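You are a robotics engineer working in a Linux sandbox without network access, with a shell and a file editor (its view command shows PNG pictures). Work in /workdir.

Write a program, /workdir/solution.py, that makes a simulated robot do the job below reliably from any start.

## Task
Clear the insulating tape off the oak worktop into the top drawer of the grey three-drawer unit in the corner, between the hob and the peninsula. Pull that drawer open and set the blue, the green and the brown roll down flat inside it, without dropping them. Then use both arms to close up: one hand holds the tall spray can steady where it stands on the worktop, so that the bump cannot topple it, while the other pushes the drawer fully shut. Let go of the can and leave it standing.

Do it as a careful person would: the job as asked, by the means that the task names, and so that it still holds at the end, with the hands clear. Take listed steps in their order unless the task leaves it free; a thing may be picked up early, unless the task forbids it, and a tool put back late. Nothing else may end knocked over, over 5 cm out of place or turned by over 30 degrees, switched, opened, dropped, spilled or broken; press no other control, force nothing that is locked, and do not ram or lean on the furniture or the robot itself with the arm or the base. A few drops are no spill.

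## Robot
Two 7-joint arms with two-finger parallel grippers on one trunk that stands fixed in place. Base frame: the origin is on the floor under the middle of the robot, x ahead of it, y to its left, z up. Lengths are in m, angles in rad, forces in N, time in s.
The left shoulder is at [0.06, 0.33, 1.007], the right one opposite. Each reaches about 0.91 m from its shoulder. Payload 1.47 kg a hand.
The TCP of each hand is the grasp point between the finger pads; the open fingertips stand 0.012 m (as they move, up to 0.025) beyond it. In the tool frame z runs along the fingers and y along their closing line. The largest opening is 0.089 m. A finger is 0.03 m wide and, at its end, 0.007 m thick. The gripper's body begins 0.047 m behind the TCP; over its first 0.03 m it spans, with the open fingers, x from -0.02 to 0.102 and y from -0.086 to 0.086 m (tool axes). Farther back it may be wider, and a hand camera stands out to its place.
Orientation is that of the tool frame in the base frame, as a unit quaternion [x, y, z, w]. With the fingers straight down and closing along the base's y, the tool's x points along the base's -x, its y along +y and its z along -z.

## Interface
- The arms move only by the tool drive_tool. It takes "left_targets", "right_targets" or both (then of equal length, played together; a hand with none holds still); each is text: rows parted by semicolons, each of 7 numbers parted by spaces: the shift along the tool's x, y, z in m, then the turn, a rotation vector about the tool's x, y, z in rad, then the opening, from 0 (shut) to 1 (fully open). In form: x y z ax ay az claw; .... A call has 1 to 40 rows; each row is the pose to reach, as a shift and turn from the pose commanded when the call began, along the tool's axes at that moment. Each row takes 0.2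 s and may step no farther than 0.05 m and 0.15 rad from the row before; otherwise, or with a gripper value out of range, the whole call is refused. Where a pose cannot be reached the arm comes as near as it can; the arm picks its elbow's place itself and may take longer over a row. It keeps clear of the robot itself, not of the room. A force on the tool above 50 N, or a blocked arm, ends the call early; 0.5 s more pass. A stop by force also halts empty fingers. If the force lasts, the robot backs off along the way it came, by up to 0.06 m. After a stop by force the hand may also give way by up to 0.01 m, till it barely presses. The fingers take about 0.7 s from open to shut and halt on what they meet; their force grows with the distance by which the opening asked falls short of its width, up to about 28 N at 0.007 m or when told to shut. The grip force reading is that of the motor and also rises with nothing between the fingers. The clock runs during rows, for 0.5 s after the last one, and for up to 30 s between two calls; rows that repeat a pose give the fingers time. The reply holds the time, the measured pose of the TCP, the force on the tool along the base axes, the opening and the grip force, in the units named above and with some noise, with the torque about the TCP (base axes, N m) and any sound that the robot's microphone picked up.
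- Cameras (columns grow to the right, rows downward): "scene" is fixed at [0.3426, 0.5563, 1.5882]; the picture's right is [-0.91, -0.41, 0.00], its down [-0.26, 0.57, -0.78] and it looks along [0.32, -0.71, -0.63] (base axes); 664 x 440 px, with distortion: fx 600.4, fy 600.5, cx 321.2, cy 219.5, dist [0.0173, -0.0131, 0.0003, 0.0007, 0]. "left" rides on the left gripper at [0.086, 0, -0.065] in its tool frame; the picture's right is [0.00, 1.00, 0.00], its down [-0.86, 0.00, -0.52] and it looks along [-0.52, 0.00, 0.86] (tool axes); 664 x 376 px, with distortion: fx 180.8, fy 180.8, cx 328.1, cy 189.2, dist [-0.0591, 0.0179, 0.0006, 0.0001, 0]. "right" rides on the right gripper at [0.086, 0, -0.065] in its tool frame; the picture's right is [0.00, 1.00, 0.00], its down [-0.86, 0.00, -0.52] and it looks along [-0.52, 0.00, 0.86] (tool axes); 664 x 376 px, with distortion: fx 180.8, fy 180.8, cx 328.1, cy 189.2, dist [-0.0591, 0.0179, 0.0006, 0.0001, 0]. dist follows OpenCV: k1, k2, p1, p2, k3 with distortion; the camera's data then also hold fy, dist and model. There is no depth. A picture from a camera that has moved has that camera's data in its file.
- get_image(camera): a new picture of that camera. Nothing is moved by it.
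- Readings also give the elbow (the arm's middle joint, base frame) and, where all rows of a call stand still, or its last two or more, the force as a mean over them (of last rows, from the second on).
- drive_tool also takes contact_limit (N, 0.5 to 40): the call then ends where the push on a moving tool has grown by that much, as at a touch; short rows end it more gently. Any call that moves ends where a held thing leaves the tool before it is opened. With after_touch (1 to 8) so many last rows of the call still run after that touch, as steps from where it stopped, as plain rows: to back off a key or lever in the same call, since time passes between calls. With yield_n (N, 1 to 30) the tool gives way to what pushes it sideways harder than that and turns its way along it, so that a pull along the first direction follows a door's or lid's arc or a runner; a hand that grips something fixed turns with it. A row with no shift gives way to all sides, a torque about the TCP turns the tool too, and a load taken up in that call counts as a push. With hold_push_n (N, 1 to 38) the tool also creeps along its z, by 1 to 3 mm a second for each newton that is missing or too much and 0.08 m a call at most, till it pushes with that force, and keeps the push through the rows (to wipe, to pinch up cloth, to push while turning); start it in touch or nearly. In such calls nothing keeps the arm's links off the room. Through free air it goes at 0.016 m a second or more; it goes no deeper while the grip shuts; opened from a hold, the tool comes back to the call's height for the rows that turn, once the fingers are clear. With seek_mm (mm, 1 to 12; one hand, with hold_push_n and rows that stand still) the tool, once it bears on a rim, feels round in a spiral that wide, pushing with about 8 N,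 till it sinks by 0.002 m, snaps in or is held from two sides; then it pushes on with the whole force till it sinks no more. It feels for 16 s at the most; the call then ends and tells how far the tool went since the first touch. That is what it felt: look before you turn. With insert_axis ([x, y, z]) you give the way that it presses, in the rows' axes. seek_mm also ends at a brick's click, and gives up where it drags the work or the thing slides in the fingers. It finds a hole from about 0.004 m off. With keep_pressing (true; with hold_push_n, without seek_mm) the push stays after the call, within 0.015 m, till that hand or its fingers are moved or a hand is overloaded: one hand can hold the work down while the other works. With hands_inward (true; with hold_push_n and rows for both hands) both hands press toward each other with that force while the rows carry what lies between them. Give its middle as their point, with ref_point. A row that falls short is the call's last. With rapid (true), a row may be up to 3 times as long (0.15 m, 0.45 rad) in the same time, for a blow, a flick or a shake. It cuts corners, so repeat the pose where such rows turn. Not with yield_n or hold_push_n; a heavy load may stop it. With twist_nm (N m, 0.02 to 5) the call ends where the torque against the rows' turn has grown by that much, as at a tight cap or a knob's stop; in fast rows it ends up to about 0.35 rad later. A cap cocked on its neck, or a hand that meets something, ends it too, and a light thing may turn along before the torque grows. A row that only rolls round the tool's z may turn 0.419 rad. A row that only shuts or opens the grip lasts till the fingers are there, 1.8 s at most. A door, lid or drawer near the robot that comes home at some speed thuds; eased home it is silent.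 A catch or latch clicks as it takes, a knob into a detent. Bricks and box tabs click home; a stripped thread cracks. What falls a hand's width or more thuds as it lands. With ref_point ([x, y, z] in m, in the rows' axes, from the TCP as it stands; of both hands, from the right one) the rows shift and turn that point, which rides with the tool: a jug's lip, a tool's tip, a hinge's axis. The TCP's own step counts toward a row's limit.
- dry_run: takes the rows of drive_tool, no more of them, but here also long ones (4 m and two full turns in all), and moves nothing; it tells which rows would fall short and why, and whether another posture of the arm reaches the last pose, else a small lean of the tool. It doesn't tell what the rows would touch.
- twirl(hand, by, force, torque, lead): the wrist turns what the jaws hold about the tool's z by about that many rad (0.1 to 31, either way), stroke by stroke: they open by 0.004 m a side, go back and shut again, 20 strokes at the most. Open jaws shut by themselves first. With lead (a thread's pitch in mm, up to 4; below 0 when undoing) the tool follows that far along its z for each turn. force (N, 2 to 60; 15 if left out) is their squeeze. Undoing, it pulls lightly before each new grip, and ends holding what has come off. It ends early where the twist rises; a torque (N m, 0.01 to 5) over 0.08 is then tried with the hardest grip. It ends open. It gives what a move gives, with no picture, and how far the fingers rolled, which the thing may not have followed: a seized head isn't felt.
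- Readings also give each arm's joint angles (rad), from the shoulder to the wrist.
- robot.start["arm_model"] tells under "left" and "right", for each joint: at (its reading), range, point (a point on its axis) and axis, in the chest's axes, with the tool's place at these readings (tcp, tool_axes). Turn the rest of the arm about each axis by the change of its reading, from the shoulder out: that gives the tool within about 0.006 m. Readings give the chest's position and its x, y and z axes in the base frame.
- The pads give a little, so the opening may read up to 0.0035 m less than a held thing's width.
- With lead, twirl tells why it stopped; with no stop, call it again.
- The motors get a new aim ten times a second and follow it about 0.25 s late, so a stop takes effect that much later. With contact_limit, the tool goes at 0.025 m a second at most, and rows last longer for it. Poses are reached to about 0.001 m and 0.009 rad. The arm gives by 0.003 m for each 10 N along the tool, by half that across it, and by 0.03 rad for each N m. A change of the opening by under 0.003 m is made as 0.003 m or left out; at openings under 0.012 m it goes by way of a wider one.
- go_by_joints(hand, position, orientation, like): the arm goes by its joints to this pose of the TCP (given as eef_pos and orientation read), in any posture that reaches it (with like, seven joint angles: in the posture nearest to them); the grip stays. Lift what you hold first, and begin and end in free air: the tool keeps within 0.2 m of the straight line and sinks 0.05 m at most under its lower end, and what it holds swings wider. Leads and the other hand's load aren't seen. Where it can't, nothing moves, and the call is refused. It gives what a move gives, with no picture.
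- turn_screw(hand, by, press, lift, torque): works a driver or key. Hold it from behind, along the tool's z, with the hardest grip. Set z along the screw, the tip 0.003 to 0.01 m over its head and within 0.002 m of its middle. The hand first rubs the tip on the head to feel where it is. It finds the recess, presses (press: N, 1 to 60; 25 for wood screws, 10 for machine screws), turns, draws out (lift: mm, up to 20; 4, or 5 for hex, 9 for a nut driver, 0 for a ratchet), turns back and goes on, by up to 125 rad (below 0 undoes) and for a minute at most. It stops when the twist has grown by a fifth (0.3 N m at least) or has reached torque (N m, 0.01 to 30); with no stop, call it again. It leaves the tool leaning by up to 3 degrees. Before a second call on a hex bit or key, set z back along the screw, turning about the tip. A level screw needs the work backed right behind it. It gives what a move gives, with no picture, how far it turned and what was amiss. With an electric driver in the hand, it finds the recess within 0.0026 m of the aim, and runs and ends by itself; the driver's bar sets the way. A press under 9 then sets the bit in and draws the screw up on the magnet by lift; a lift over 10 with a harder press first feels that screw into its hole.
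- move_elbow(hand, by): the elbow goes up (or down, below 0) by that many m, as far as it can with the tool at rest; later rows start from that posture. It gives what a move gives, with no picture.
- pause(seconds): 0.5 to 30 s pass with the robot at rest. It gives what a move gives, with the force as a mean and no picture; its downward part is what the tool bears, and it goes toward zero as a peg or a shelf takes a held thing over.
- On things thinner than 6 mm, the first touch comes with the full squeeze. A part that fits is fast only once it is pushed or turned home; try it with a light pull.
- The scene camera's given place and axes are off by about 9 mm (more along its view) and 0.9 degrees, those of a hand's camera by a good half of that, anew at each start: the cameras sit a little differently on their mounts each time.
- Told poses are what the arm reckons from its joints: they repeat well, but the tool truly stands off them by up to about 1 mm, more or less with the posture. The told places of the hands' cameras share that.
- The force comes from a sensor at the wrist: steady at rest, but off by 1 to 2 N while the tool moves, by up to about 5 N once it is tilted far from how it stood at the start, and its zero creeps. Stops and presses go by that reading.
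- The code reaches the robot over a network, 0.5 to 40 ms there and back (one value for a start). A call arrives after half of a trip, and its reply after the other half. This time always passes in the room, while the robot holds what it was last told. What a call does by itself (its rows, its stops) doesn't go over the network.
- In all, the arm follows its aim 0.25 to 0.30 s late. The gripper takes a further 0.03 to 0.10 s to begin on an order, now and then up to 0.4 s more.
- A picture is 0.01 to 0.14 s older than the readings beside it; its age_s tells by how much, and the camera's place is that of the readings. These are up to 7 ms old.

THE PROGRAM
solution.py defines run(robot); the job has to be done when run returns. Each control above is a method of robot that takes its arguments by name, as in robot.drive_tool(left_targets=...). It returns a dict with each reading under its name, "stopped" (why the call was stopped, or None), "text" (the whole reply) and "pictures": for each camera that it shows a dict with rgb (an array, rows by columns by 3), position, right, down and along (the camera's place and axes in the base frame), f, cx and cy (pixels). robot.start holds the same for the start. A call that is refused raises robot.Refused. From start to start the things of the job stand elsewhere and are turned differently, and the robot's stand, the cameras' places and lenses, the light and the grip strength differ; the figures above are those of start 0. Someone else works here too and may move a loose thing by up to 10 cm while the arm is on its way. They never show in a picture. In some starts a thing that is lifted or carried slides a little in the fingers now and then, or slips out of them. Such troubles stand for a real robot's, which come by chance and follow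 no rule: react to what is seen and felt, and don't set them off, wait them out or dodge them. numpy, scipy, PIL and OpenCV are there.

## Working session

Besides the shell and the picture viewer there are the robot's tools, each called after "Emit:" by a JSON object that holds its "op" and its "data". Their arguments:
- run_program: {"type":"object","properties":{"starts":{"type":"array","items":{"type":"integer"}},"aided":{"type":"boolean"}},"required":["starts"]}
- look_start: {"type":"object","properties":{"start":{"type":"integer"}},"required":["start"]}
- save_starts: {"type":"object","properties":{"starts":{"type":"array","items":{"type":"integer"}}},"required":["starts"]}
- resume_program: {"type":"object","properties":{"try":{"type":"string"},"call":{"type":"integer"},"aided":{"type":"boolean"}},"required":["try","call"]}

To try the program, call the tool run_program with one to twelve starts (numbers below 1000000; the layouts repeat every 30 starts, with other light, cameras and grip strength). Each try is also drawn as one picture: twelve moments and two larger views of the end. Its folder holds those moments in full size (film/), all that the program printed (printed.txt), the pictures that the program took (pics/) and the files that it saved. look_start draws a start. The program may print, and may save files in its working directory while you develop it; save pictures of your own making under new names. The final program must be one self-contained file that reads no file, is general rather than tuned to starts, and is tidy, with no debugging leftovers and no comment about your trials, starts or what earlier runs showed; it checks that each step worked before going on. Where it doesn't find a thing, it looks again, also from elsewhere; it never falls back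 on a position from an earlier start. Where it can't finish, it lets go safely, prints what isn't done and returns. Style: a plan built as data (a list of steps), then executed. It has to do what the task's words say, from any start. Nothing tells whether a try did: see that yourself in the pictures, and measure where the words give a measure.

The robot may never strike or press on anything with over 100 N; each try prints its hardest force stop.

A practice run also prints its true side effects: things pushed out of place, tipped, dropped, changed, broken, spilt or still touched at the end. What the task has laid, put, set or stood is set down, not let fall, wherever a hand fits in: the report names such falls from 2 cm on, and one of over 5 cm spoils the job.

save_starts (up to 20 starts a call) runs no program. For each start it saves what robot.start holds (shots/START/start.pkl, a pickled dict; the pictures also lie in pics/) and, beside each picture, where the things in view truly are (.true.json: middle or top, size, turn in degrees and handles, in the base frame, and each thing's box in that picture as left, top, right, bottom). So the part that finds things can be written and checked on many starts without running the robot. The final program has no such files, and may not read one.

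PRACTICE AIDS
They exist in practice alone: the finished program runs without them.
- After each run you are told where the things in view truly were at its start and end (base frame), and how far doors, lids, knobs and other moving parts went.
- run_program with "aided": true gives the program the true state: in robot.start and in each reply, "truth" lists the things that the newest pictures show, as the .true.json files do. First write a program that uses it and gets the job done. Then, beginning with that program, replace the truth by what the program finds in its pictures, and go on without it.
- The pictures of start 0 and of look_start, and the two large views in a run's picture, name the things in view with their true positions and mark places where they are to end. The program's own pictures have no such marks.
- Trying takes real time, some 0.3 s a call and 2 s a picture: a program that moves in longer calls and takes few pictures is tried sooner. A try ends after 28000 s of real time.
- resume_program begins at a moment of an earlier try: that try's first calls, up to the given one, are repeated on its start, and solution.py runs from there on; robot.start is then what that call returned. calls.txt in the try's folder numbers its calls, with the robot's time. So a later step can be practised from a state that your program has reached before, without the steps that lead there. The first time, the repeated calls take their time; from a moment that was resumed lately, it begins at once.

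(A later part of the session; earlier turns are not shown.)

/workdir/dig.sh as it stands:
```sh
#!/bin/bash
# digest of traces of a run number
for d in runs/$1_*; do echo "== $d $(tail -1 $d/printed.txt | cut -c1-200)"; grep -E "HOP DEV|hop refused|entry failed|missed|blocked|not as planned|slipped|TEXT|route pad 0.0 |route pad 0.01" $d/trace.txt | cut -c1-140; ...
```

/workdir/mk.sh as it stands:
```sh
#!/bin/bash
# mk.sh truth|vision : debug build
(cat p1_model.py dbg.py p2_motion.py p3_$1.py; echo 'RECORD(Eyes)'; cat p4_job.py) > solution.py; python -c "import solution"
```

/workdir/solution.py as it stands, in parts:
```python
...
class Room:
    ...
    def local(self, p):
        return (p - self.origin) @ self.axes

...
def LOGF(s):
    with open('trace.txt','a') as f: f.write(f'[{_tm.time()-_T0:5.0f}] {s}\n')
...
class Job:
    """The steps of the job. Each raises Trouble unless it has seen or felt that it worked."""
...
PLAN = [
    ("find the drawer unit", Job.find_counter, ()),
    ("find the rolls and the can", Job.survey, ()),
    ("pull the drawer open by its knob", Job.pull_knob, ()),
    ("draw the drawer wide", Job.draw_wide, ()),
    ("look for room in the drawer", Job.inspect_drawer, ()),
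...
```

```bash
cd /workdir && for s in 159 175 178; do echo "--- $s"; grep -B4 -A3 "entry failed" runs/028_start$s/trace.txt | cut -c1-190; done; cat > inject3.py <<'EOF'

_inspect = Job.inspect_drawer
def _blind(self):
    _inspect(self)
    stored = {k: p for k, p in self.room.posts.items() if k[0] == "stored"}
    for k, p in stored.items():
        if self.room.local(np.r_[p.xy, 0])[1] < 0.08: del self.room.posts[k]
    LOGF("INJECT middle stored roll forgotten")
PLAN[4] = (PLAN[4][0], _blind, ())
EOF
./mk.sh vision && cat inject3.py >> solution.py && python -c "import solution; print(solution.PLAN[4][0])"
```

```text
--- 159
[   53] hop right like [0.509, 0.91, 0.475, 1.826, 0.478, -0.547, 2.442] bow 0.034 sag 0.000 self 0.144
[   55] r t30.2 loc[-0.132, -0.011, 0.792] e[-0.4, 0.3, -0.5] F[0.3, -0.4, -0.2] w0.0889 q[0.48, 0.92, 0.52, 1.82, 0.5, -0.56, 2.39]  
[   55] hop fine
[   56] r t31.3 loc[-0.074, -0.0, 0.779] e[-0.4, -0.4, 0.0] F[0.4, 0.0, -0.2] w0.0889 q[0.67, 1.06, 0.36, 1.49, 0.64, -0.4, 2.33]  
[   56] entry failed
[   57] route pad 0.06 ends [0.03 0.03] nodes 2
[   59] r t33.5 loc[-0.113, -0.018, 0.821] e[0.2, 0.3, 0.1] F[0.2, -0.4, -0.5] w0.0889 q[0.52, 0.88, 0.47, 1.75, 0.6, -0.46, 2.33]  
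[   59] hop right like [0.647, 0.865, 0.268, 1.749, 0.326, -0.43, 1.128] bow 0.001 sag 0.000 self 0.151
--- 175
[  390] can shift [-0.0031089   0.00159693  0.        ] False
[  391] l t221.7 loc[0.14, 0.374, 1.022] e[0.2, 0.5, 0.1] F[0.0, -1.5, -0.8] w0.0888 q[0.35, 0.56, -0.45, 1.76, 1.9, 1.53, -2.26]  
[  393] l t223.3 loc[0.141, 0.375, 1.021] e[0.3, 0.7, -0.9] F[0.4, -1.5, -1.0] w0.066 q[0.34, 0.57, -0.45, 1.75, 1.9, 1.54, -2.26]  
[  393] == push the drawer shut
[  396] entry failed
[  398] route pad 0.01 ends [0.03  0.017] nodes 3
[  406] r t228.8 loc[-0.227, -0.236, 1.267] e[0.5, -0.0, -0.1] F[-1.2, -2.4, 0.5] w0.0 q[-0.28, -0.74, -0.67, 2.11, 0.78, 1.58, -1.25]  
[  406] hop right like [0.037, -0.524, -0.299, 2.215, 0.982, 1.467, -1.016] bow 0.028 sag 0.000 self 0.166
--- 178
[  404] can shift [0.00607198 0.00126325 0.        ] False
[  405] l t229.8 loc[0.336, 0.379, 1.028] e[-0.3, 0.1, -0.2] F[-0.2, 0.3, -1.2] w0.0884 q[0.25, 1.0, -0.58, 1.07, 2.2, 1.18, -1.95]  
[  408] l t231.4 loc[0.336, 0.379, 1.028] e[-0.1, 0.2, 0.1] F[-0.9, 0.0, -1.1] w0.0655 q[0.25, 1.0, -0.58, 1.07, 2.2, 1.18, -1.94]  
[  408] == push the drawer shut
[  411] entry failed
[  412] route pad 0.06 ends [0.03  0.009] nodes 2
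[  421] r t236.7 loc[-0.214, -0.323, 1.181] e[-0.1, -0.1, -0.0] F[0.3, 0.2, 0.9] w0.0 q[-0.23, -0.56, -0.86, 2.28, 0.93, 1.73, -1.84]  
[  421] hop right like [0.113, -0.354, 0.064, 2.287, -0.001, 1.374, -1.503] bow 0.040 sag 0.000 self 0.156
look for room in the drawer
```

Emit:
{"op": "run_program", "data": {"starts": [151,160,168], "aided": true}}

```text
start 151: the program ran to its end; ended at 458 s after 290 calls; force stops 0; side effects: none; picture: runs/029_start151/film.png
truly, at the start (base frame, m): upper corner drawer middle [0.687, 0.39, 0.756], slid to 0.0 (shut 0.0, open 0.42); blue insulating tape middle [0.549, 0.571, 0.919], turned -27.0 degrees; green insulating tape middle [0.645, 0.508, 0.919], turned -64.0 degrees; brown insulating tape middle [0.735, 0.384, 0.919], turned 106.0 degrees; spray can middle [0.392, 0.464, 0.999], turned 46.0 degrees; lid middle [0.392, 0.464, 1.083], turned 46.0 degrees
truly, at the end (base frame, m): upper corner drawer middle [0.687, 0.39, 0.756], slid to 0.0 (shut 0.0, open 0.42); spray can middle [0.392, 0.464, 0.999], turned 46.0 degrees; lid middle [0.392, 0.464, 1.083], turned 46.0 degrees
truly, parts that move: upper corner drawer slides from 0 (shut) to 420 (open) mm: 0 at the start, 0 to 263.9 on the way, 0 at the end; hob zone four key slides from 0 (shut) to 2 (open) mm: -0 at the start, -0 to -0 on the way, -0 at the end; hob zone three key slides from 0 (shut) to 2 (open) mm: -0 at the start, -0 to -0 on the way, -0 at the end; medium corner drawer slides from 0 (shut) to 420 (open) mm: 0 at the start, 0 to 0 on the way, 0 at the end; narrow peninsula cupboard door turns from 0 (shut) to 88 (open) degrees: 0 at the start, 0 to 0 on the way, 0 at the end
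Done.

start 160: the program ran to its end; ended at 359 s after 236 calls; force stops 0; side effects: none; picture: runs/029_start160/film.png
truly, at the start (base frame, m): upper corner drawer middle [0.811, -0.21, 0.756], slid to 0.0 (shut 0.0, open 0.42); blue insulating tape middle [0.868, 0.0, 0.919], turned 180.0 degrees; green insulating tape middle [0.869, -0.099, 0.92], turned -155.0 degrees; brown insulating tape middle [0.849, -0.231, 0.919], turned -35.0 degrees; spray can middle [0.933, 0.174, 0.999], turned 59.0 degrees
truly, at the end (base frame, m): upper corner drawer middle [0.811, -0.21, 0.756], slid to 0.0 (shut 0.0, open 0.42); spray can middle [0.933, 0.173, 0.999], turned 58.0 degrees
truly, parts that move: upper corner drawer slides from 0 (shut) to 420 (open) mm: 0 at the start, 0 to 293.5 on the way, 0 at the end; medium corner drawer slides from 0 (shut) to 420 (open) mm: 0 at the start, 0 to 0 on the way, 0 at the end; narrow peninsula cupboard door turns from 0 (shut) to 88 (open) degrees: 0 at the start, 0 to 0 on the way, 0 at the end; hob zone four key slides from 0 (shut) to 2 (open) mm: -0 at the start, -0 to -0 on the way, -0 at the end; hob zone three key slides from 0 (shut) to 2 (open) mm: -0 at the start, -0 to -0 on the way, -0 at the end; hob zone two key slides from 0 (shut) to 2 (open) mm: -0 at the start, -0 to -0 on the way, -0 at the end; hob zone one key slides from 0 (shut) to 2 (open) mm: -0 at the start, -0 to -0 on the way, -0 at the end
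Done.

start 168: the program ran to its end; ended at 311 s after 216 calls; force stops 0; side effects: none; picture: runs/029_start168/film.png
truly, at the start (base frame, m): upper corner drawer middle [0.761, -0.26, 0.756], slid to 0.0 (shut 0.0, open 0.42); blue insulating tape middle [0.773, -0.036, 0.919], turned -31.0 degrees; green insulating tape middle [0.784, -0.15, 0.919], turned -57.0 degrees; brown insulating tape middle [0.786, -0.3, 0.919], turned 97.0 degrees; spray can middle [0.621, -0.033, 0.999], turned -113.0 degrees; lid middle [0.621, -0.033, 1.083], turned -113.0 degrees
truly, at the end (base frame, m): upper corner drawer middle [0.761, -0.26, 0.756], slid to 0.0 (shut 0.0, open 0.42); spray can middle [0.619, -0.034, 0.999], turned -113.0 degrees; hob zone two key middle [0.65, 0.475, 0.915], slid to -0.0 (shut 0.0, open 0.002)
truly, parts that move: upper corner drawer slides from 0 (shut) to 420 (open) mm: 0 at the start, 0 to 295.1 on the way, 0 at the end; hob zone four key slides from 0 (shut) to 2 (open) mm: -0 at the start, -0 to -0 on the way, -0 at the end; hob zone three key slides from 0 (shut) to 2 (open) mm: -0 at the start, -0 to -0 on the way, -0 at the end; hob zone two key slides from 0 (shut) to 2 (open) mm: -0 at the start, -0 to -0 on the way, -0 at the end; hob zone one key slides from 0 (shut) to 2 (open) mm: -0 at the start, -0 to -0 on the way, -0 at the end; medium corner drawer slides from 0 (shut) to 420 (open) mm: 0 at the start, 0 to 0 on the way, 0 at the end; narrow peninsula cupboard door turns from 0 (shut) to 88 (open) degrees: 0 at the start, 0 to 0 on the way, 0 at the end
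Done.
```

```bash
cd /workdir && ./dig.sh 029 | cut -c1-110; grep -E "touched|blocked|== set" runs/029_start151/trace.txt | cut -c1-90; python mkfinal.py && cp final.py final_v2.py && cp final.py solution.py && python -c "import solution" && diff final_v1.py solution.py; python verify.py 029
```

```text
== runs/029_start151 Done.
[  105] HOP DEVIATED 0.32
[  196] blocked
[  235] blocked
[  364] blocked
[  490] blocked
[  539] blocked
[  582] blocked
[  619] blocked
[  834] HOP DEVIATED 0.37
== runs/029_start160 Done.
[  207] blocked
[  332] blocked
[  373] blocked
[  407] blocked
== runs/029_start168 Done.
[  185] blocked
[  219] blocked
[  493] hop refused
[  504] HOP DEVIATED 0.40
[  126] == set the blue roll in the drawer
[  196] touched [-0.00059132  0.00079632  0.02190834]
[  196] blocked
[  235] touched [-0.00074487  0.00076523  0.02200754]
[  235] blocked
[  279] touched [-0.00036286 -0.00048183 -0.00029689]
[  289] == set the green roll in the drawer
[  364] touched [0.00066621 0.00030861 0.02189796]
[  364] blocked
[  409] touched [ 8.31962296e-04 -8.75526625e-05 -1.02146016e-04]
[  419] == set the brown roll in the drawer
[  490] touched [ 0.00043986 -0.00011144  0.02220199]
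[  490] blocked
[  539] touched [-4.61976023e-04 -5.42382935e-06  1.81019500e-02]
[  539] blocked
[  582] touched [-0.00041857 -0.001043    0.02220118]
[  582] blocked
[  619] touched [0.00012083 0.0003007  0.02210037]
[  619] blocked
[  640] touched [0.0002946  0.00023455 0.00019847]
[  729] touched [0.00091483 0.00042868 0.00010232]
unused def run
1678 lines; over 120: 0
1035c1035
<         """Note what the hand's latest picture shows in the drawer; returns how much of the floor was in sight."""
---
>         """Add what the hand's latest picture shows in the drawer; returns which parts of the floor were in sight."""
1037c1037
<         room, fits = self.body.room, []
---
>         room, fits, posts = self.body.room, [], []
1049,1052c1049,1052
<             new = all(length(post.xy - xy) > post.radius + radius - 0.01
<                       for post in room.posts.values() if post.bottom == DRAWER_FLOOR)
<             if new and found.quality > 0.6 and found.share > 0.5 and radius > 0.025:
<                 room.posts["stored", len(room.posts)] = Post(xy, radius, DRAWER_FLOOR, top + 0.003, 0.003)
---
>             new = all(length(post.xy - xy) > post.radius + radius - 0.01 for post in posts)
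>             if new and found.quality > 0.55 and found.share > 0.45 and radius > 0.025:
>                 posts.append(Post(xy, radius, DRAWER_FLOOR, top + 0.003, 0.003))
>                 room.posts["stored", len(room.posts)] = posts[-1]
1054c1054
<         return in_sight.mean()
---
>         return in_sight
1101a1102
>         self.blocked = []   # the spots where something was felt to be in a roll's way
1275,1278c1276,1282
<         room = self.room
<         for needed in (0.92, 0.85, 0.75, 0.6):
<             hand = self.look_down_on(room.point((DRAWER_FRONT - room.out) / 2, -0.02, DRAWER_FLOOR), 0.05)
<             if hand and self.eyes.map_drawer(hand) > needed:
---
>         """Look at each half of the drawer's floor, and again if too much of it stays hidden."""
>         room, in_sight = self.room, False
>         for left, needed in ((0.1, 1.0), (-0.04, 0.92), (0.06, 0.8), (-0.1, 0.6)):
>             hand = self.look_down_on(room.point((DRAWER_FRONT - room.out) / 2, left, DRAWER_FLOOR), 0.05)
>             if hand:
>                 in_sight = in_sight | self.eyes.map_drawer(hand)
>             if np.mean(in_sight) > needed:
1354c1358
<         cost = cost + 0.1 * np.abs(turn)
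---
>         cost = cost + 0.1 * np.abs(turn) + sum(4 * np.maximum(0, 1 - length(spot - bad) / 0.08) for bad in self.blocked)
1455a1460
>         self.blocked.append(spot.p + spot.R @ spot.held[0])
v/verify_029_0.png (1962, 900)
```

View /workdir/v/verify_029_0.png

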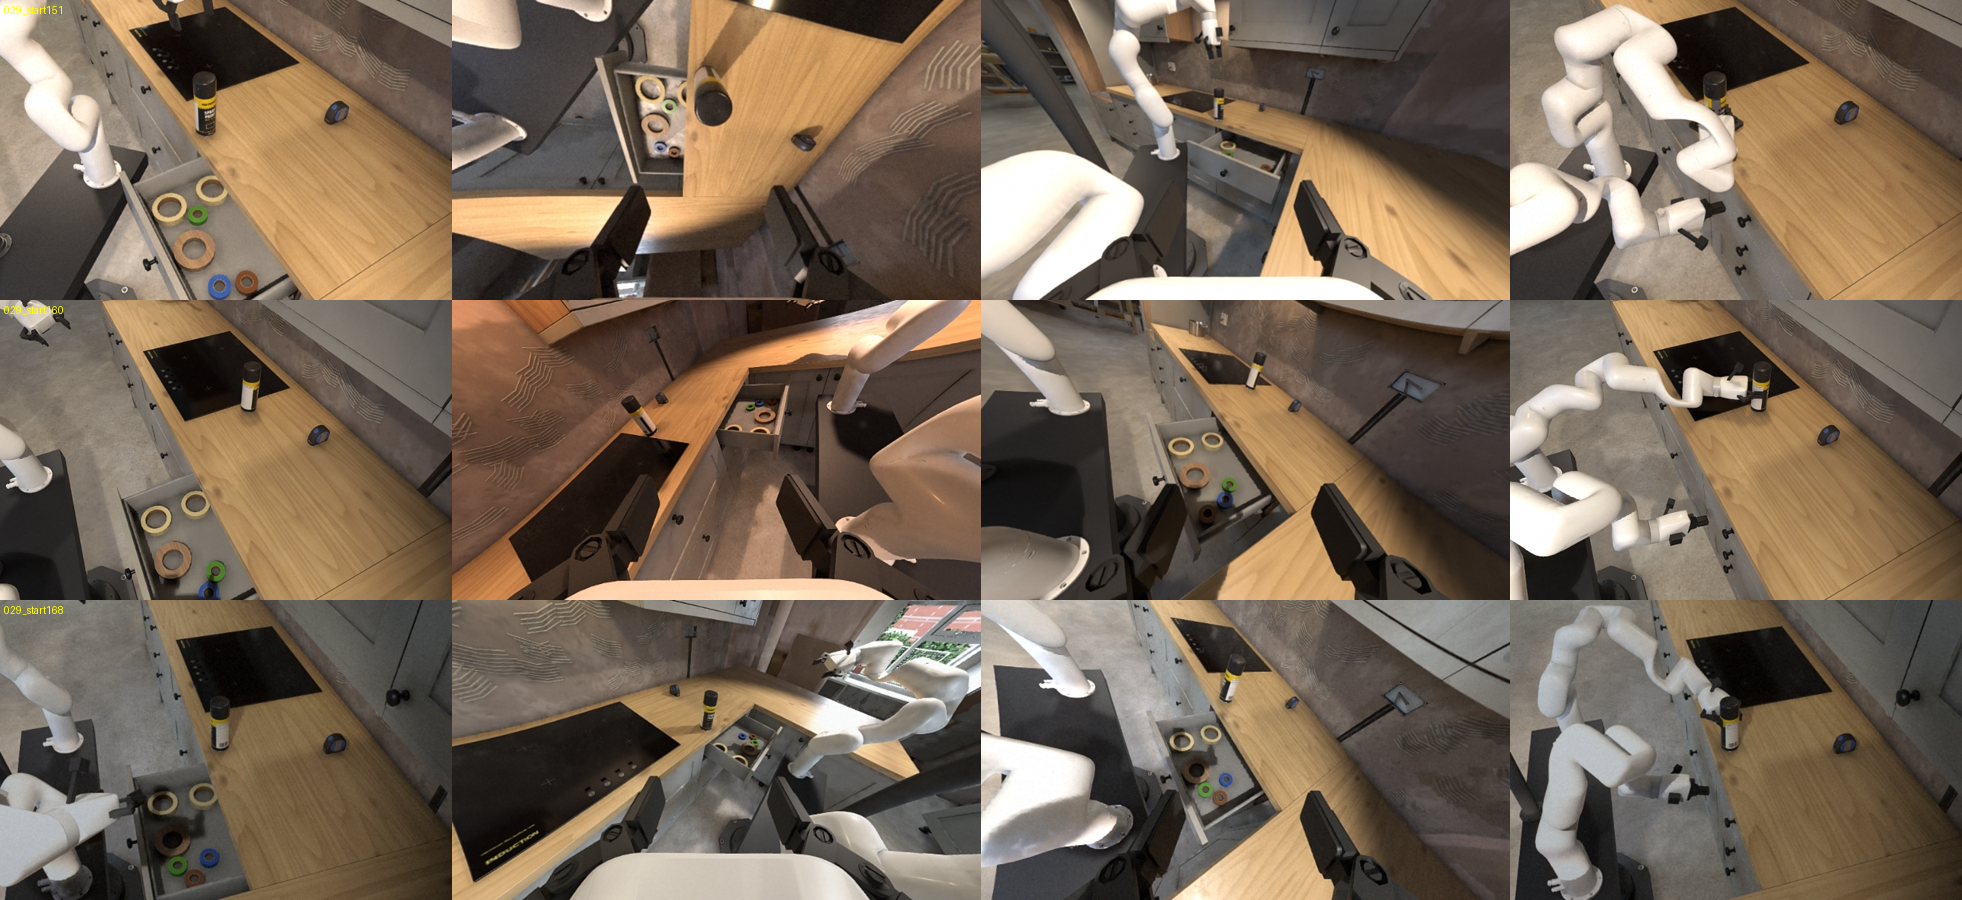

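Emit:
{"op": "run_program", "data": {"starts": [180,181,182,183,184,185,186,187,188,189]}}

```text
start 180: the program ran to its end; ended at 269 s after 199 calls; force stops 0; side effects: none; picture: runs/030_start180/film.png
truly, at the start (base frame, m): upper corner drawer middle [0.761, -0.16, 0.756], slid to 0.0 (shut 0.0, open 0.42); blue insulating tape middle [0.799, 0.03, 0.919], turned -33.0 degrees; green insulating tape middle [0.804, -0.092, 0.919], turned -170.0 degrees; brown insulating tape middle [0.787, -0.201, 0.919], turned -166.0 degrees; spray can middle [0.734, 0.192, 0.999], turned -166.0 degrees; lid middle [0.734, 0.192, 1.083], turned -166.0 degrees
truly, at the end (base frame, m): upper corner drawer middle [0.761, -0.16, 0.756], slid to 0.0 (shut 0.0, open 0.42); spray can middle [0.734, 0.192, 0.999], turned -166.0 degrees; hob zone three key middle [0.65, 0.525, 0.915], slid to -0.0 (shut 0.0, open 0.002); hob zone four key middle [0.65, 0.475, 0.915], slid to -0.0 (shut 0.0, open 0.002); hob zone two key middle [0.65, 0.575, 0.915], slid to -0.0 (shut 0.0, open 0.002)
truly, parts that move: upper corner drawer slides from 0 (shut) to 420 (open) mm: 0 at the start, 0 to 293.5 on the way, 0 at the end; medium corner drawer slides from 0 (shut) to 420 (open) mm: 0 at the start, 0 to 0 on the way, 0 at the end; narrow peninsula cupboard door turns from 0 (shut) to 88 (open) degrees: 0 at the start, 0 to 0 on the way, 0 at the end; hob zone four key slides from 0 (shut) to 2 (open) mm: -0 at the start, -0 to -0 on the way, -0 at the end; hob zone three key slides from 0 (shut) to 2 (open) mm: -0 at the start, -0 to -0 on the way, -0 at the end; hob zone two key slides from 0 (shut) to 2 (open) mm: -0 at the start, -0 to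 -0 on the way, -0 at the end; hob zone one key slides from 0 (shut) to 2 (open) mm: -0 at the start, -0 to -0 on the way, -0 at the end
Done.

start 181: the program ran to its end; ended at 268 s after 197 calls; force stops 0; side effects: none; picture: runs/030_start181/film.png
truly, at the start (base frame, m): upper corner drawer middle [0.687, 0.39, 0.756], slid to 0.0 (shut 0.0, open 0.42); blue insulating tape middle [0.549, 0.571, 0.919], turned -27.0 degrees; green insulating tape middle [0.645, 0.508, 0.919], turned -64.0 degrees; brown insulating tape middle [0.735, 0.384, 0.919], turned 106.0 degrees; spray can middle [0.392, 0.464, 0.999], turned 46.0 degrees; lid middle [0.392, 0.464, 1.083], turned 46.0 degrees; tape measure middle [0.787, 0.627, 0.943], turned -135.0 degrees
truly, at the end (base frame, m): upper corner drawer middle [0.687, 0.39, 0.756], slid to 0.0 (shut 0.0, open 0.42); spray can middle [0.392, 0.464, 0.999], turned 46.0 degrees; lid middle [0.392, 0.464, 1.083], turned 46.0 degrees; hob zone four key middle [0.159, 0.76, 0.915], slid to -0.0 (shut 0.0, open 0.002); hob zone three key middle [0.124, 0.795, 0.915], slid to -0.0 (shut 0.0, open 0.002)
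truly, parts that move: upper corner drawer slides from 0 (shut) to 420 (open) mm: 0 at the start, 0 to 268.9 on the way, 0 at the end; hob zone four key slides from 0 (shut) to 2 (open) mm: -0 at the start, -0 to -0 on the way, -0 at the end; hob zone three key slides from 0 (shut) to 2 (open) mm: -0 at the start, -0 to -0 on the way, -0 at the end; narrow peninsula cupboard door turns from 0 (shut) to 88 (open) degrees: 0 at the start, 0 to 0 on the way, 0 at the end; medium corner drawer slides from 0 (shut) to 420 (open) mm: 0 at the start, 0 to 0 on the way, 0 at the end
Done.

start 182: the program ran to its end; ended at 268 s after 194 calls; force stops 0; side effects: none; picture: runs/030_start182/film.png
truly, at the start (base frame, m): upper corner drawer middle [0.687, 0.461, 0.756], slid to 0.0 (shut 0.0, open 0.42); blue insulating tape middle [0.573, 0.632, 0.919], turned -105.0 degrees; green insulating tape middle [0.646, 0.533, 0.92], turned -135.0 degrees; brown insulating tape middle [0.769, 0.445, 0.919], turned -171.0 degrees; spray can middle [0.474, 0.521, 0.999], turned -89.0 degrees; lid middle [0.474, 0.521, 1.083], turned -89.0 degrees; hob zone four key middle [0.159, 0.831, 0.915], slid to -0.0 (shut 0.0, open 0.002)
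truly, at the end (base frame, m): upper corner drawer middle [0.687, 0.461, 0.756], slid to 0.0 (shut 0.0, open 0.42); spray can middle [0.475, 0.521, 0.999], turned -89.0 degrees; lid middle [0.475, 0.521, 1.083], turned -89.0 degrees
truly, parts that move: upper corner drawer slides from 0 (shut) to 420 (open) mm: 0 at the start, 0 to 268.1 on the way, 0 at the end; hob zone four key slides from 0 (shut) to 2 (open) mm: -0 at the start, -0 to -0 on the way, -0 at the end; medium corner drawer slides from 0 (shut) to 420 (open) mm: 0 at the start, 0 to 0 on the way, 0 at the end; narrow peninsula cupboard door turns from 0 (shut) to 88 (open) degrees: 0 at the start, 0 to 0 on the way, 0 at the end
Done.

start 183: the program ran to its end; ended at 279 s after 194 calls; force stops 0; side effects: none; picture: runs/030_start183/film.png
truly, at the start (base frame, m): upper corner drawer middle [0.722, 0.355, 0.756], slid to 0.0 (shut 0.0, open 0.42); blue insulating tape middle [0.614, 0.538, 0.919], turned -118.0 degrees; green insulating tape middle [0.687, 0.46, 0.919], turned 176.0 degrees; brown insulating tape middle [0.754, 0.344, 0.919], turned 92.0 degrees; spray can middle [0.563, 0.685, 0.999], turned 67.0 degrees; lid middle [0.563, 0.685, 1.083], turned 67.0 degrees; hob zone four key middle [0.194, 0.725, 0.915], slid to -0.0 (shut 0.0, open 0.002); hob zone three key middle [0.159, 0.76, 0.915], slid to -0.0 (shut 0.0, open 0.002)
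truly, at the end (base frame, m): upper corner drawer middle [0.722, 0.355, 0.756], slid to 0.0 (shut 0.0, open 0.42); spray can middle [0.564, 0.685, 0.999], turned 67.0 degrees; lid middle [0.564, 0.685, 1.083], turned 67.0 degrees; hob zone four key middle [0.194, 0.725, 0.915], slid to -0.0 (shut 0.0, open 0.002); hob zone three key middle [0.159, 0.76, 0.915], slid to -0.0 (shut 0.0, open 0.002)
truly, parts that move: upper corner drawer slides from 0 (shut) to 420 (open) mm: 0 at the start, 0 to 299.2 on the way, 0 at the end; hob zone four key slides from 0 (shut) to 2 (open) mm: -0 at the start, -0 to -0 on the way, -0 at the end; hob zone three key slides from 0 (shut) to 2 (open) mm: -0 at the start, -0 to -0 on the way, -0 at the end; medium corner drawer slides from 0 (shut) to 420 (open) mm: 0 at the start, 0 to 0 on the way, 0 at the end; narrow peninsula cupboard door turns from 0 (shut) to 88 (open) degrees: 0 at the start, 0 to 0 on the way, 0 at the end; hob zone two key slides from 0 (shut) to 2 (open) mm: -0 at the start, -0 to -0 on the way, -0 at the end; hob zone one key slides from 0 (shut) to 2 (open) mm: -0 at the start, -0 to -0 on the way, -0 at the end
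Done.

start 184: the program ran to its end; ended at 278 s after 199 calls; force stops 0; side effects: none; picture: runs/030_start184/film.png
truly, at the start (base frame, m): upper corner drawer middle [0.758, 0.39, 0.756], slid to 0.0 (shut 0.0, open 0.42); blue insulating tape middle [0.632, 0.535, 0.919], turned -17.0 degrees; green insulating tape middle [0.737, 0.476, 0.919], turned -87.0 degrees; brown insulating tape middle [0.816, 0.403, 0.919], turned 99.0 degrees; spray can middle [0.573, 0.644, 0.999], turned -156.0 degrees; lid middle [0.573, 0.644, 1.083], turned -156.0 degrees; hob zone four key middle [0.23, 0.76, 0.915], slid to -0.0 (shut 0.0, open 0.002)
truly, at the end (base frame, m): upper corner drawer middle [0.758, 0.39, 0.756], slid to 0.0 (shut 0.0, open 0.42); spray can middle [0.571, 0.643, 0.999], turned -157.0 degrees; lid middle [0.571, 0.643, 1.083], turned -157.0 degrees; hob zone four key middle [0.23, 0.76, 0.915], slid to -0.0 (shut 0.0, open 0.002); hob zone three key middle [0.194, 0.796, 0.915], slid to -0.0 (shut 0.0, open 0.002)
truly, parts that move: upper corner drawer slides from 0 (shut) to 420 (open) mm: 0 at the start, 0 to 298.2 on the way, 0 at the end; hob zone four key slides from 0 (shut) to 2 (open) mm: -0 at the start, -0 to -0 on the way, -0 at the end; hob zone three key slides from 0 (shut) to 2 (open) mm: -0 at the start, -0 to -0 on the way, -0 at the end; hob zone two key slides from 0 (shut) to 2 (open) mm: -0 at the start, -0 to -0 on the way, -0 at the end; hob zone one key slides from 0 (shut) to 2 (open) mm: -0 at the start, -0 to -0 on the way, -0 at the end; medium corner drawer slides from 0 (shut) to 420 (open) mm: 0 at the start, 0 to 0 on the way, 0 at the end; narrow peninsula cupboard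 door turns from 0 (shut) to 88 (open) degrees: 0 at the start, 0 to 0 on the way, 0 at the end; wide peninsula cupboard door turns from 0 (shut) to 100 (open) degrees: 0 at the start, 0 to 0 on the way, 0 at the end
Done.

start 185: the program ran to its end; ended at 316 s after 206 calls; force stops 0; side effects: none; picture: runs/030_start185/film.png
truly, at the start (base frame, m): upper corner drawer middle [0.811, -0.16, 0.756], slid to 0.0 (shut 0.0, open 0.42); blue insulating tape middle [0.836, 0.066, 0.919], turned -133.0 degrees; green insulating tape middle [0.861, -0.043, 0.92], turned 152.0 degrees; brown insulating tape middle [0.833, -0.21, 0.919], turned 180.0 degrees; spray can middle [0.652, -0.049, 0.999], turned 26.0 degrees; lid middle [0.652, -0.049, 1.083], turned 26.0 degrees
truly, at the end (base frame, m): upper corner drawer middle [0.811, -0.16, 0.756], slid to 0.0 (shut 0.0, open 0.42); spray can middle [0.652, -0.049, 0.999], turned 25.0 degrees; hob zone four key middle [0.7, 0.475, 0.915], slid to -0.0 (shut 0.0, open 0.002)
truly, parts that move: upper corner drawer slides from 0 (shut) to 420 (open) mm: 0 at the start, 0 to 293.7 on the way, 0 at the end; hob zone four key slides from 0 (shut) to 2 (open) mm: -0 at the start, -0 to -0 on the way, -0 at the end; hob zone three key slides from 0 (shut) to 2 (open) mm: -0 at the start, -0 to -0 on the way, -0 at the end; medium corner drawer slides from 0 (shut) to 420 (open) mm: 0 at the start, 0 to 0 on the way, 0 at the end; narrow peninsula cupboard door turns from 0 (shut) to 88 (open) degrees: 0 at the start, 0 to 0 on the way, 0 at the end; hob zone two key slides from 0 (shut) to 2 (open) mm: -0 at the start, -0 to -0 on the way, -0 at the end; hob zone one key slides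 from 0 (shut) to 2 (open) mm: -0 at the start, -0 to -0 on the way, -0 at the end
Done.

start 186: the program ran to its end; ended at 287 s after 204 calls; force stops 0; side effects: none; picture: runs/030_start186/film.png
truly, at the start (base frame, m): upper corner drawer middle [0.687, 0.39, 0.756], slid to 0.0 (shut 0.0, open 0.42); blue insulating tape middle [0.566, 0.581, 0.919], turned -49.0 degrees; green insulating tape middle [0.626, 0.505, 0.919], turned -51.0 degrees; brown insulating tape middle [0.73, 0.398, 0.919], turned -127.0 degrees; spray can middle [0.552, 0.698, 0.999], turned -148.0 degrees; lid middle [0.552, 0.698, 1.083], turned -148.0 degrees; hob zone four key middle [0.159, 0.76, 0.915], slid to -0.0 (shut 0.0, open 0.002)
truly, at the end (base frame, m): upper corner drawer middle [0.687, 0.39, 0.756], slid to 0.0 (shut 0.0, open 0.42); spray can middle [0.552, 0.698, 0.999], turned -148.0 degrees; lid middle [0.552, 0.698, 1.083], turned -148.0 degrees
truly, parts that move: upper corner drawer slides from 0 (shut) to 420 (open) mm: 0 at the start, 0 to 268.6 on the way, 0 at the end; hob zone four key slides from 0 (shut) to 2 (open) mm: -0 at the start, -0 to -0 on the way, -0 at the end; hob zone three key slides from 0 (shut) to 2 (open) mm: -0 at the start, -0 to -0 on the way, -0 at the end; narrow peninsula cupboard door turns from 0 (shut) to 88 (open) degrees: 0 at the start, 0 to 0 on the way, 0 at the end; medium corner drawer slides from 0 (shut) to 420 (open) mm: 0 at the start, 0 to 0 on the way, 0 at the end; hob zone two key slides from 0 (shut) to 2 (open) mm: -0 at the start, -0 to -0 on the way, -0 at the end
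Done.

start 187: the program ran to its end; ended at 262 s after 193 calls; force stops 0; side effects: none; picture: runs/030_start187/film.png
truly, at the start (base frame, m): upper corner drawer middle [0.722, 0.425, 0.756], slid to 0.0 (shut 0.0, open 0.42); blue insulating tape middle [0.612, 0.619, 0.919], turned -18.0 degrees; green insulating tape middle [0.66, 0.523, 0.919], turned 52.0 degrees; brown insulating tape middle [0.75, 0.425, 0.919], turned -73.0 degrees; spray can middle [0.432, 0.658, 0.999], turned 146.0 degrees; lid middle [0.432, 0.658, 1.083], turned 146.0 degrees
truly, at the end (base frame, m): upper corner drawer middle [0.722, 0.425, 0.756], slid to 0.0 (shut 0.0, open 0.42); spray can middle [0.432, 0.659, 0.999], turned 146.0 degrees; lid middle [0.432, 0.659, 1.083], turned 146.0 degrees
truly, parts that move: upper corner drawer slides from 0 (shut) to 420 (open) mm: 0 at the start, 0 to 298.8 on the way, 0 at the end; medium corner drawer slides from 0 (shut) to 420 (open) mm: 0 at the start, 0 to 0 on the way, 0 at the end; narrow peninsula cupboard door turns from 0 (shut) to 88 (open) degrees: 0 at the start, 0 to 0 on the way, 0 at the end; hob zone four key slides from 0 (shut) to 2 (open) mm: -0 at the start, -0 to -0 on the way, -0 at the end; hob zone three key slides from 0 (shut) to 2 (open) mm: -0 at the start, -0 to -0 on the way, -0 at the end
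Done.

start 188: the program ran to its end; ended at 264 s after 192 calls; force stops 0; side effects: none; picture: runs/030_start188/film.png
truly, at the start (base frame, m): upper corner drawer middle [0.687, 0.461, 0.756], slid to 0.0 (shut 0.0, open 0.42); blue insulating tape middle [0.543, 0.641, 0.919], turned -112.0 degrees; green insulating tape middle [0.61, 0.572, 0.919], turned -117.0 degrees; brown insulating tape middle [0.742, 0.432, 0.919], turned -174.0 degrees; spray can middle [0.614, 0.698, 0.999], turned -136.0 degrees; lid middle [0.614, 0.698, 1.083], turned -136.0 degrees
truly, at the end (base frame, m): upper corner drawer middle [0.687, 0.461, 0.756], slid to 0.0 (shut 0.0, open 0.42); spray can middle [0.614, 0.698, 0.999], turned -135.0 degrees; lid middle [0.614, 0.698, 1.083], turned -135.0 degrees
truly, parts that move: upper corner drawer slides from 0 (shut) to 420 (open) mm: 0 at the start, 0 to 263.1 on the way, 0 at the end; medium corner drawer slides from 0 (shut) to 420 (open) mm: 0 at the start, 0 to 0 on the way, 0 at the end; narrow peninsula cupboard door turns from 0 (shut) to 88 (open) degrees: 0 at the start, 0 to 0 on the way, 0 at the end
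Done.

start 189: the program ran to its end; ended at 262 s after 189 calls; force stops 0; side effects: none; picture: runs/030_start189/film.png
truly, at the start (base frame, m): upper corner drawer middle [0.793, 0.426, 0.756], slid to 0.0 (shut 0.0, open 0.42); blue insulating tape middle [0.65, 0.591, 0.919], turned 43.0 degrees; green insulating tape middle [0.745, 0.526, 0.919], turned -70.0 degrees; brown insulating tape middle [0.851, 0.405, 0.919], turned 84.0 degrees; spray can middle [0.486, 0.62, 0.999], turned 91.0 degrees; lid middle [0.486, 0.62, 1.083], turned 91.0 degrees
truly, at the end (base frame, m): upper corner drawer middle [0.793, 0.426, 0.756], slid to 0.0 (shut 0.0, open 0.42); spray can middle [0.486, 0.619, 0.999], turned 91.0 degrees; lid middle [0.486, 0.619, 1.083], turned 91.0 degrees
truly, parts that move: upper corner drawer slides from 0 (shut) to 420 (open) mm: 0 at the start, 0 to 299.6 on the way, 0 at the end; hob zone three key slides from 0 (shut) to 2 (open) mm: -0 at the start, -0 to -0 on the way, -0 at the end; hob zone two key slides from 0 (shut) to 2 (open) mm: -0 at the start, -0 to -0 on the way, -0 at the end; medium corner drawer slides from 0 (shut) to 420 (open) mm: 0 at the start, 0 to 0 on the way, 0 at the end; hob zone four key slides from 0 (shut) to 2 (open) mm: -0 at the start, -0 to -0 on the way, -0 at the end; narrow peninsula cupboard door turns from 0 (shut) to 88 (open) degrees: 0 at the start, 0 to 0 on the way, 0 at the end
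Done.
```

```bash
cd /workdir && cmp solution.py final_v2.py && echo same && ls && cat verify.py && ls runs 2>/dev/null | tail
```

```text
same
base.py
cal.py
dbg.py
dig.sh
ds.py
dset.py
ed.py
fake.py
ff.sh
final.py
final_v1.py
final_v2.py
hops.py
hops2.py
inject.py
inject2.py
inject3.py
kin0.py
m1.py
m2.py
m3.py
m4.py
m5.py
mk.sh
mkfinal.py
mont.py
old
p1_model.py
p2_motion.py
p3_truth.py
p3_vision.py
p4_job.py
pics
pm.py
replay.py
rp.py
rr.sh
rs.py
rsum.sh
runs
shots
solution.py
start0
summ.py
t1.py
t2.py
t3.py
t4.py
t5.py
t6.py
t7.py
t8.py
t_can.py
t_can2.py
t_can3.py
t_col.py
t_counter.py
t_end.py
t_f.py
t_fin.py
t_hop.py
t_hop2.py
t_knob.py
t_map.py
t_map2.py
t_mv.py
t_q.py
t_reach.py
t_st.py
t_walk.py
t_walk2.py
util.py
v
verify.py
vt.py
walkrows.pkl
"""Montage per run: the open drawer after the last set-down (three cameras) and the moment after the push."""
import sys, glob, json, os
import numpy as np, cv2
from PIL import Image, ImageDraw
run = sys.argv[1]
def load(f):
    return Image.open(f).convert('RGB'), json.load(open(f[:-4]+'.json'))
def proj(c, p):
    d = np.array(p) - c['position']
    x, y, z = d @ c['right'], d @ c['down'], d @ c['along']
    return c['cx'] + c['f']*x/z, c['cy'] + c['f']*y/z, z
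rows = []
for d in sorted(glob.glob(f'runs/{run}_start*')):
    fs = sorted(glob.glob(d + '/pics/*.png'), key=lambda f: int(os.path.basename(f).split('_')[0]))
    trip = [fs[i-2:i+1] for i in range(2, len(fs)) if fs[i].endswith('scene.png') and fs[i-1].endswith('right.png') and fs[i-2].endswith('left.png')]
    # last: withdraw; second last: after the push; third last: in front of the can; fourth: seek can (both parked)
    pick = [trip[-4][2], trip[-4][0], trip[-4][1], trip[-2][2]]
    tiles = []
    for f in pick:
        im, c = load(f)
        tiles.append(im.resize((int(im.width*300/im.height), 300)))
    row = Image.new('RGB', (sum(t.width for t in tiles), 300))
    x = 0
    for t in tiles:
        row.paste(t, (x, 0)); x += t.width
    ImageDraw.Draw(row).text((4, 4), os.path.basename(d), fill=(255, 255, 0))
    rows.append(row)
for k in range(0, len(rows), 4):
    part = rows[k:k+4]
    out = Image.new('RGB', (max(r.width for r in part), 300*len(part)))
    for i, r in enumerate(part): out.paste(r, (0, 300*i))
    out.save(f'v/verify_{run}_{k//4}.png'); print(f'v/verify_{run}_{k//4}.png', out.size)
030_start180
030_start181
030_start182
030_start183
030_start184
030_start185
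030_start186
030_start187
030_start188
030_start189
```

```bash
cd /workdir && python verify.py 030 && cat > pat.py <<'E'
import sys, glob, re
for d in sorted(glob.glob(f'runs/{sys.argv[1]}_start*')):
    s=''
    for l in open(d+'/calls.txt'):
        if 'get_image' in l: s+='i'
        elif 'drive_tool' in l: s+='d'
        elif 'go_by_joints' in l: s+='j'
        elif 'dry_run' in l: s+='y'
        elif 'move_elbow' in l: s+='e'
        elif 'pause' in l: s+='p'
    s=s.replace('iii','L'); s=re.sub('j+','J',s)
    print(d[-3:], s.count('LddiddidddddL'), s)
    print('    ', open(d+'/printed.txt').read().strip()[:300].replace('\n',' | '))
E
python pat.py 030
```

```text
v/verify_030_0.png (1962, 1200)
v/verify_030_1.png (1962, 1200)
v/verify_030_2.png (1962, 600)
180 3 LJLJdiddddddddLddJddddddLddJLJLLJdLddLddiddidddddLLddJdLddLddiddidddddLLddJdLddLddiddidddddLdJLLJLdididididididididddJdddddLddJddJL
     Done.
181 3 LJdJdLdJdJdiddddddddLddJdLdJLLJdLddLddiddidddddLLddJdLddLddiddidddddLLddJdLddLddiddidddddLdJLLJLdididididididididddJdddddLdddJddJL
     Done.
182 3 LJdLdJdiddddddddLddJdLdJLLJLddLddiddidddddLLddJLddLddiddidddddLLddJdLddLddiddidddddLdJLLJLdididididididididddJdddddLdddJddJL
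     Done.
183 3 LJLJdiddddddddLddJdLdJLLJdLddLddiddidddddLLddJdLddLddiddidddddLLddJdLddLddiddidddddLdJLLJLdididididididididddJdddddLddJddJL
     Done.
184 3 LJLJdiddddddddLddJLJLLJdLddLdLdJdLddLddiddidddddLLddJdLddLddiddidddddLLddJdLddLddiddidddddLdJLLJLdidididididididddJdddddLddJddJL
     Done.
185 3 LJdLdJdiddddddddLddJddddddLddJLJLLJdLddLddiddidddddLLddJdLddLddiddidddddLLddJdLddLddiddidddddLdJLLJdLdididididididididddJdddddLdddJddJL
     Done.
186 3 LJLJdJdiddddddddLddJdLdJdLLdJdLddLddiddidddddLLdJdLddLddiddidddddLLddJdLddLddiddidddddLdJdLLdJLdididididididididddJdddddLddJddJL
     Done.
187 3 LJdJLJdiddddddddLddJLJLLJdLddLddiddidddddLLddJdLddLddiddidddddLLdJdLddLddiddidddddLddJLLJdLdididididididididddJdddddLdddJddJL
     Done.
188 3 LJLJdiddddddddLddJLJLLJdLddLddiddidddddLLddJdLddLddiddidddddLLddJdLddLddiddidddddLdJLLJLdididididididididddJdddddLddJddJL
     Done.
189 3 LJdJLJddJdiddddddddLddJLJLLJdLddLddiddidddddLLddJdLddLddiddidddddLLddJLddLddiddidddddLdJLLJLdididididididididddJdddddLddJddJL
     Done.
```

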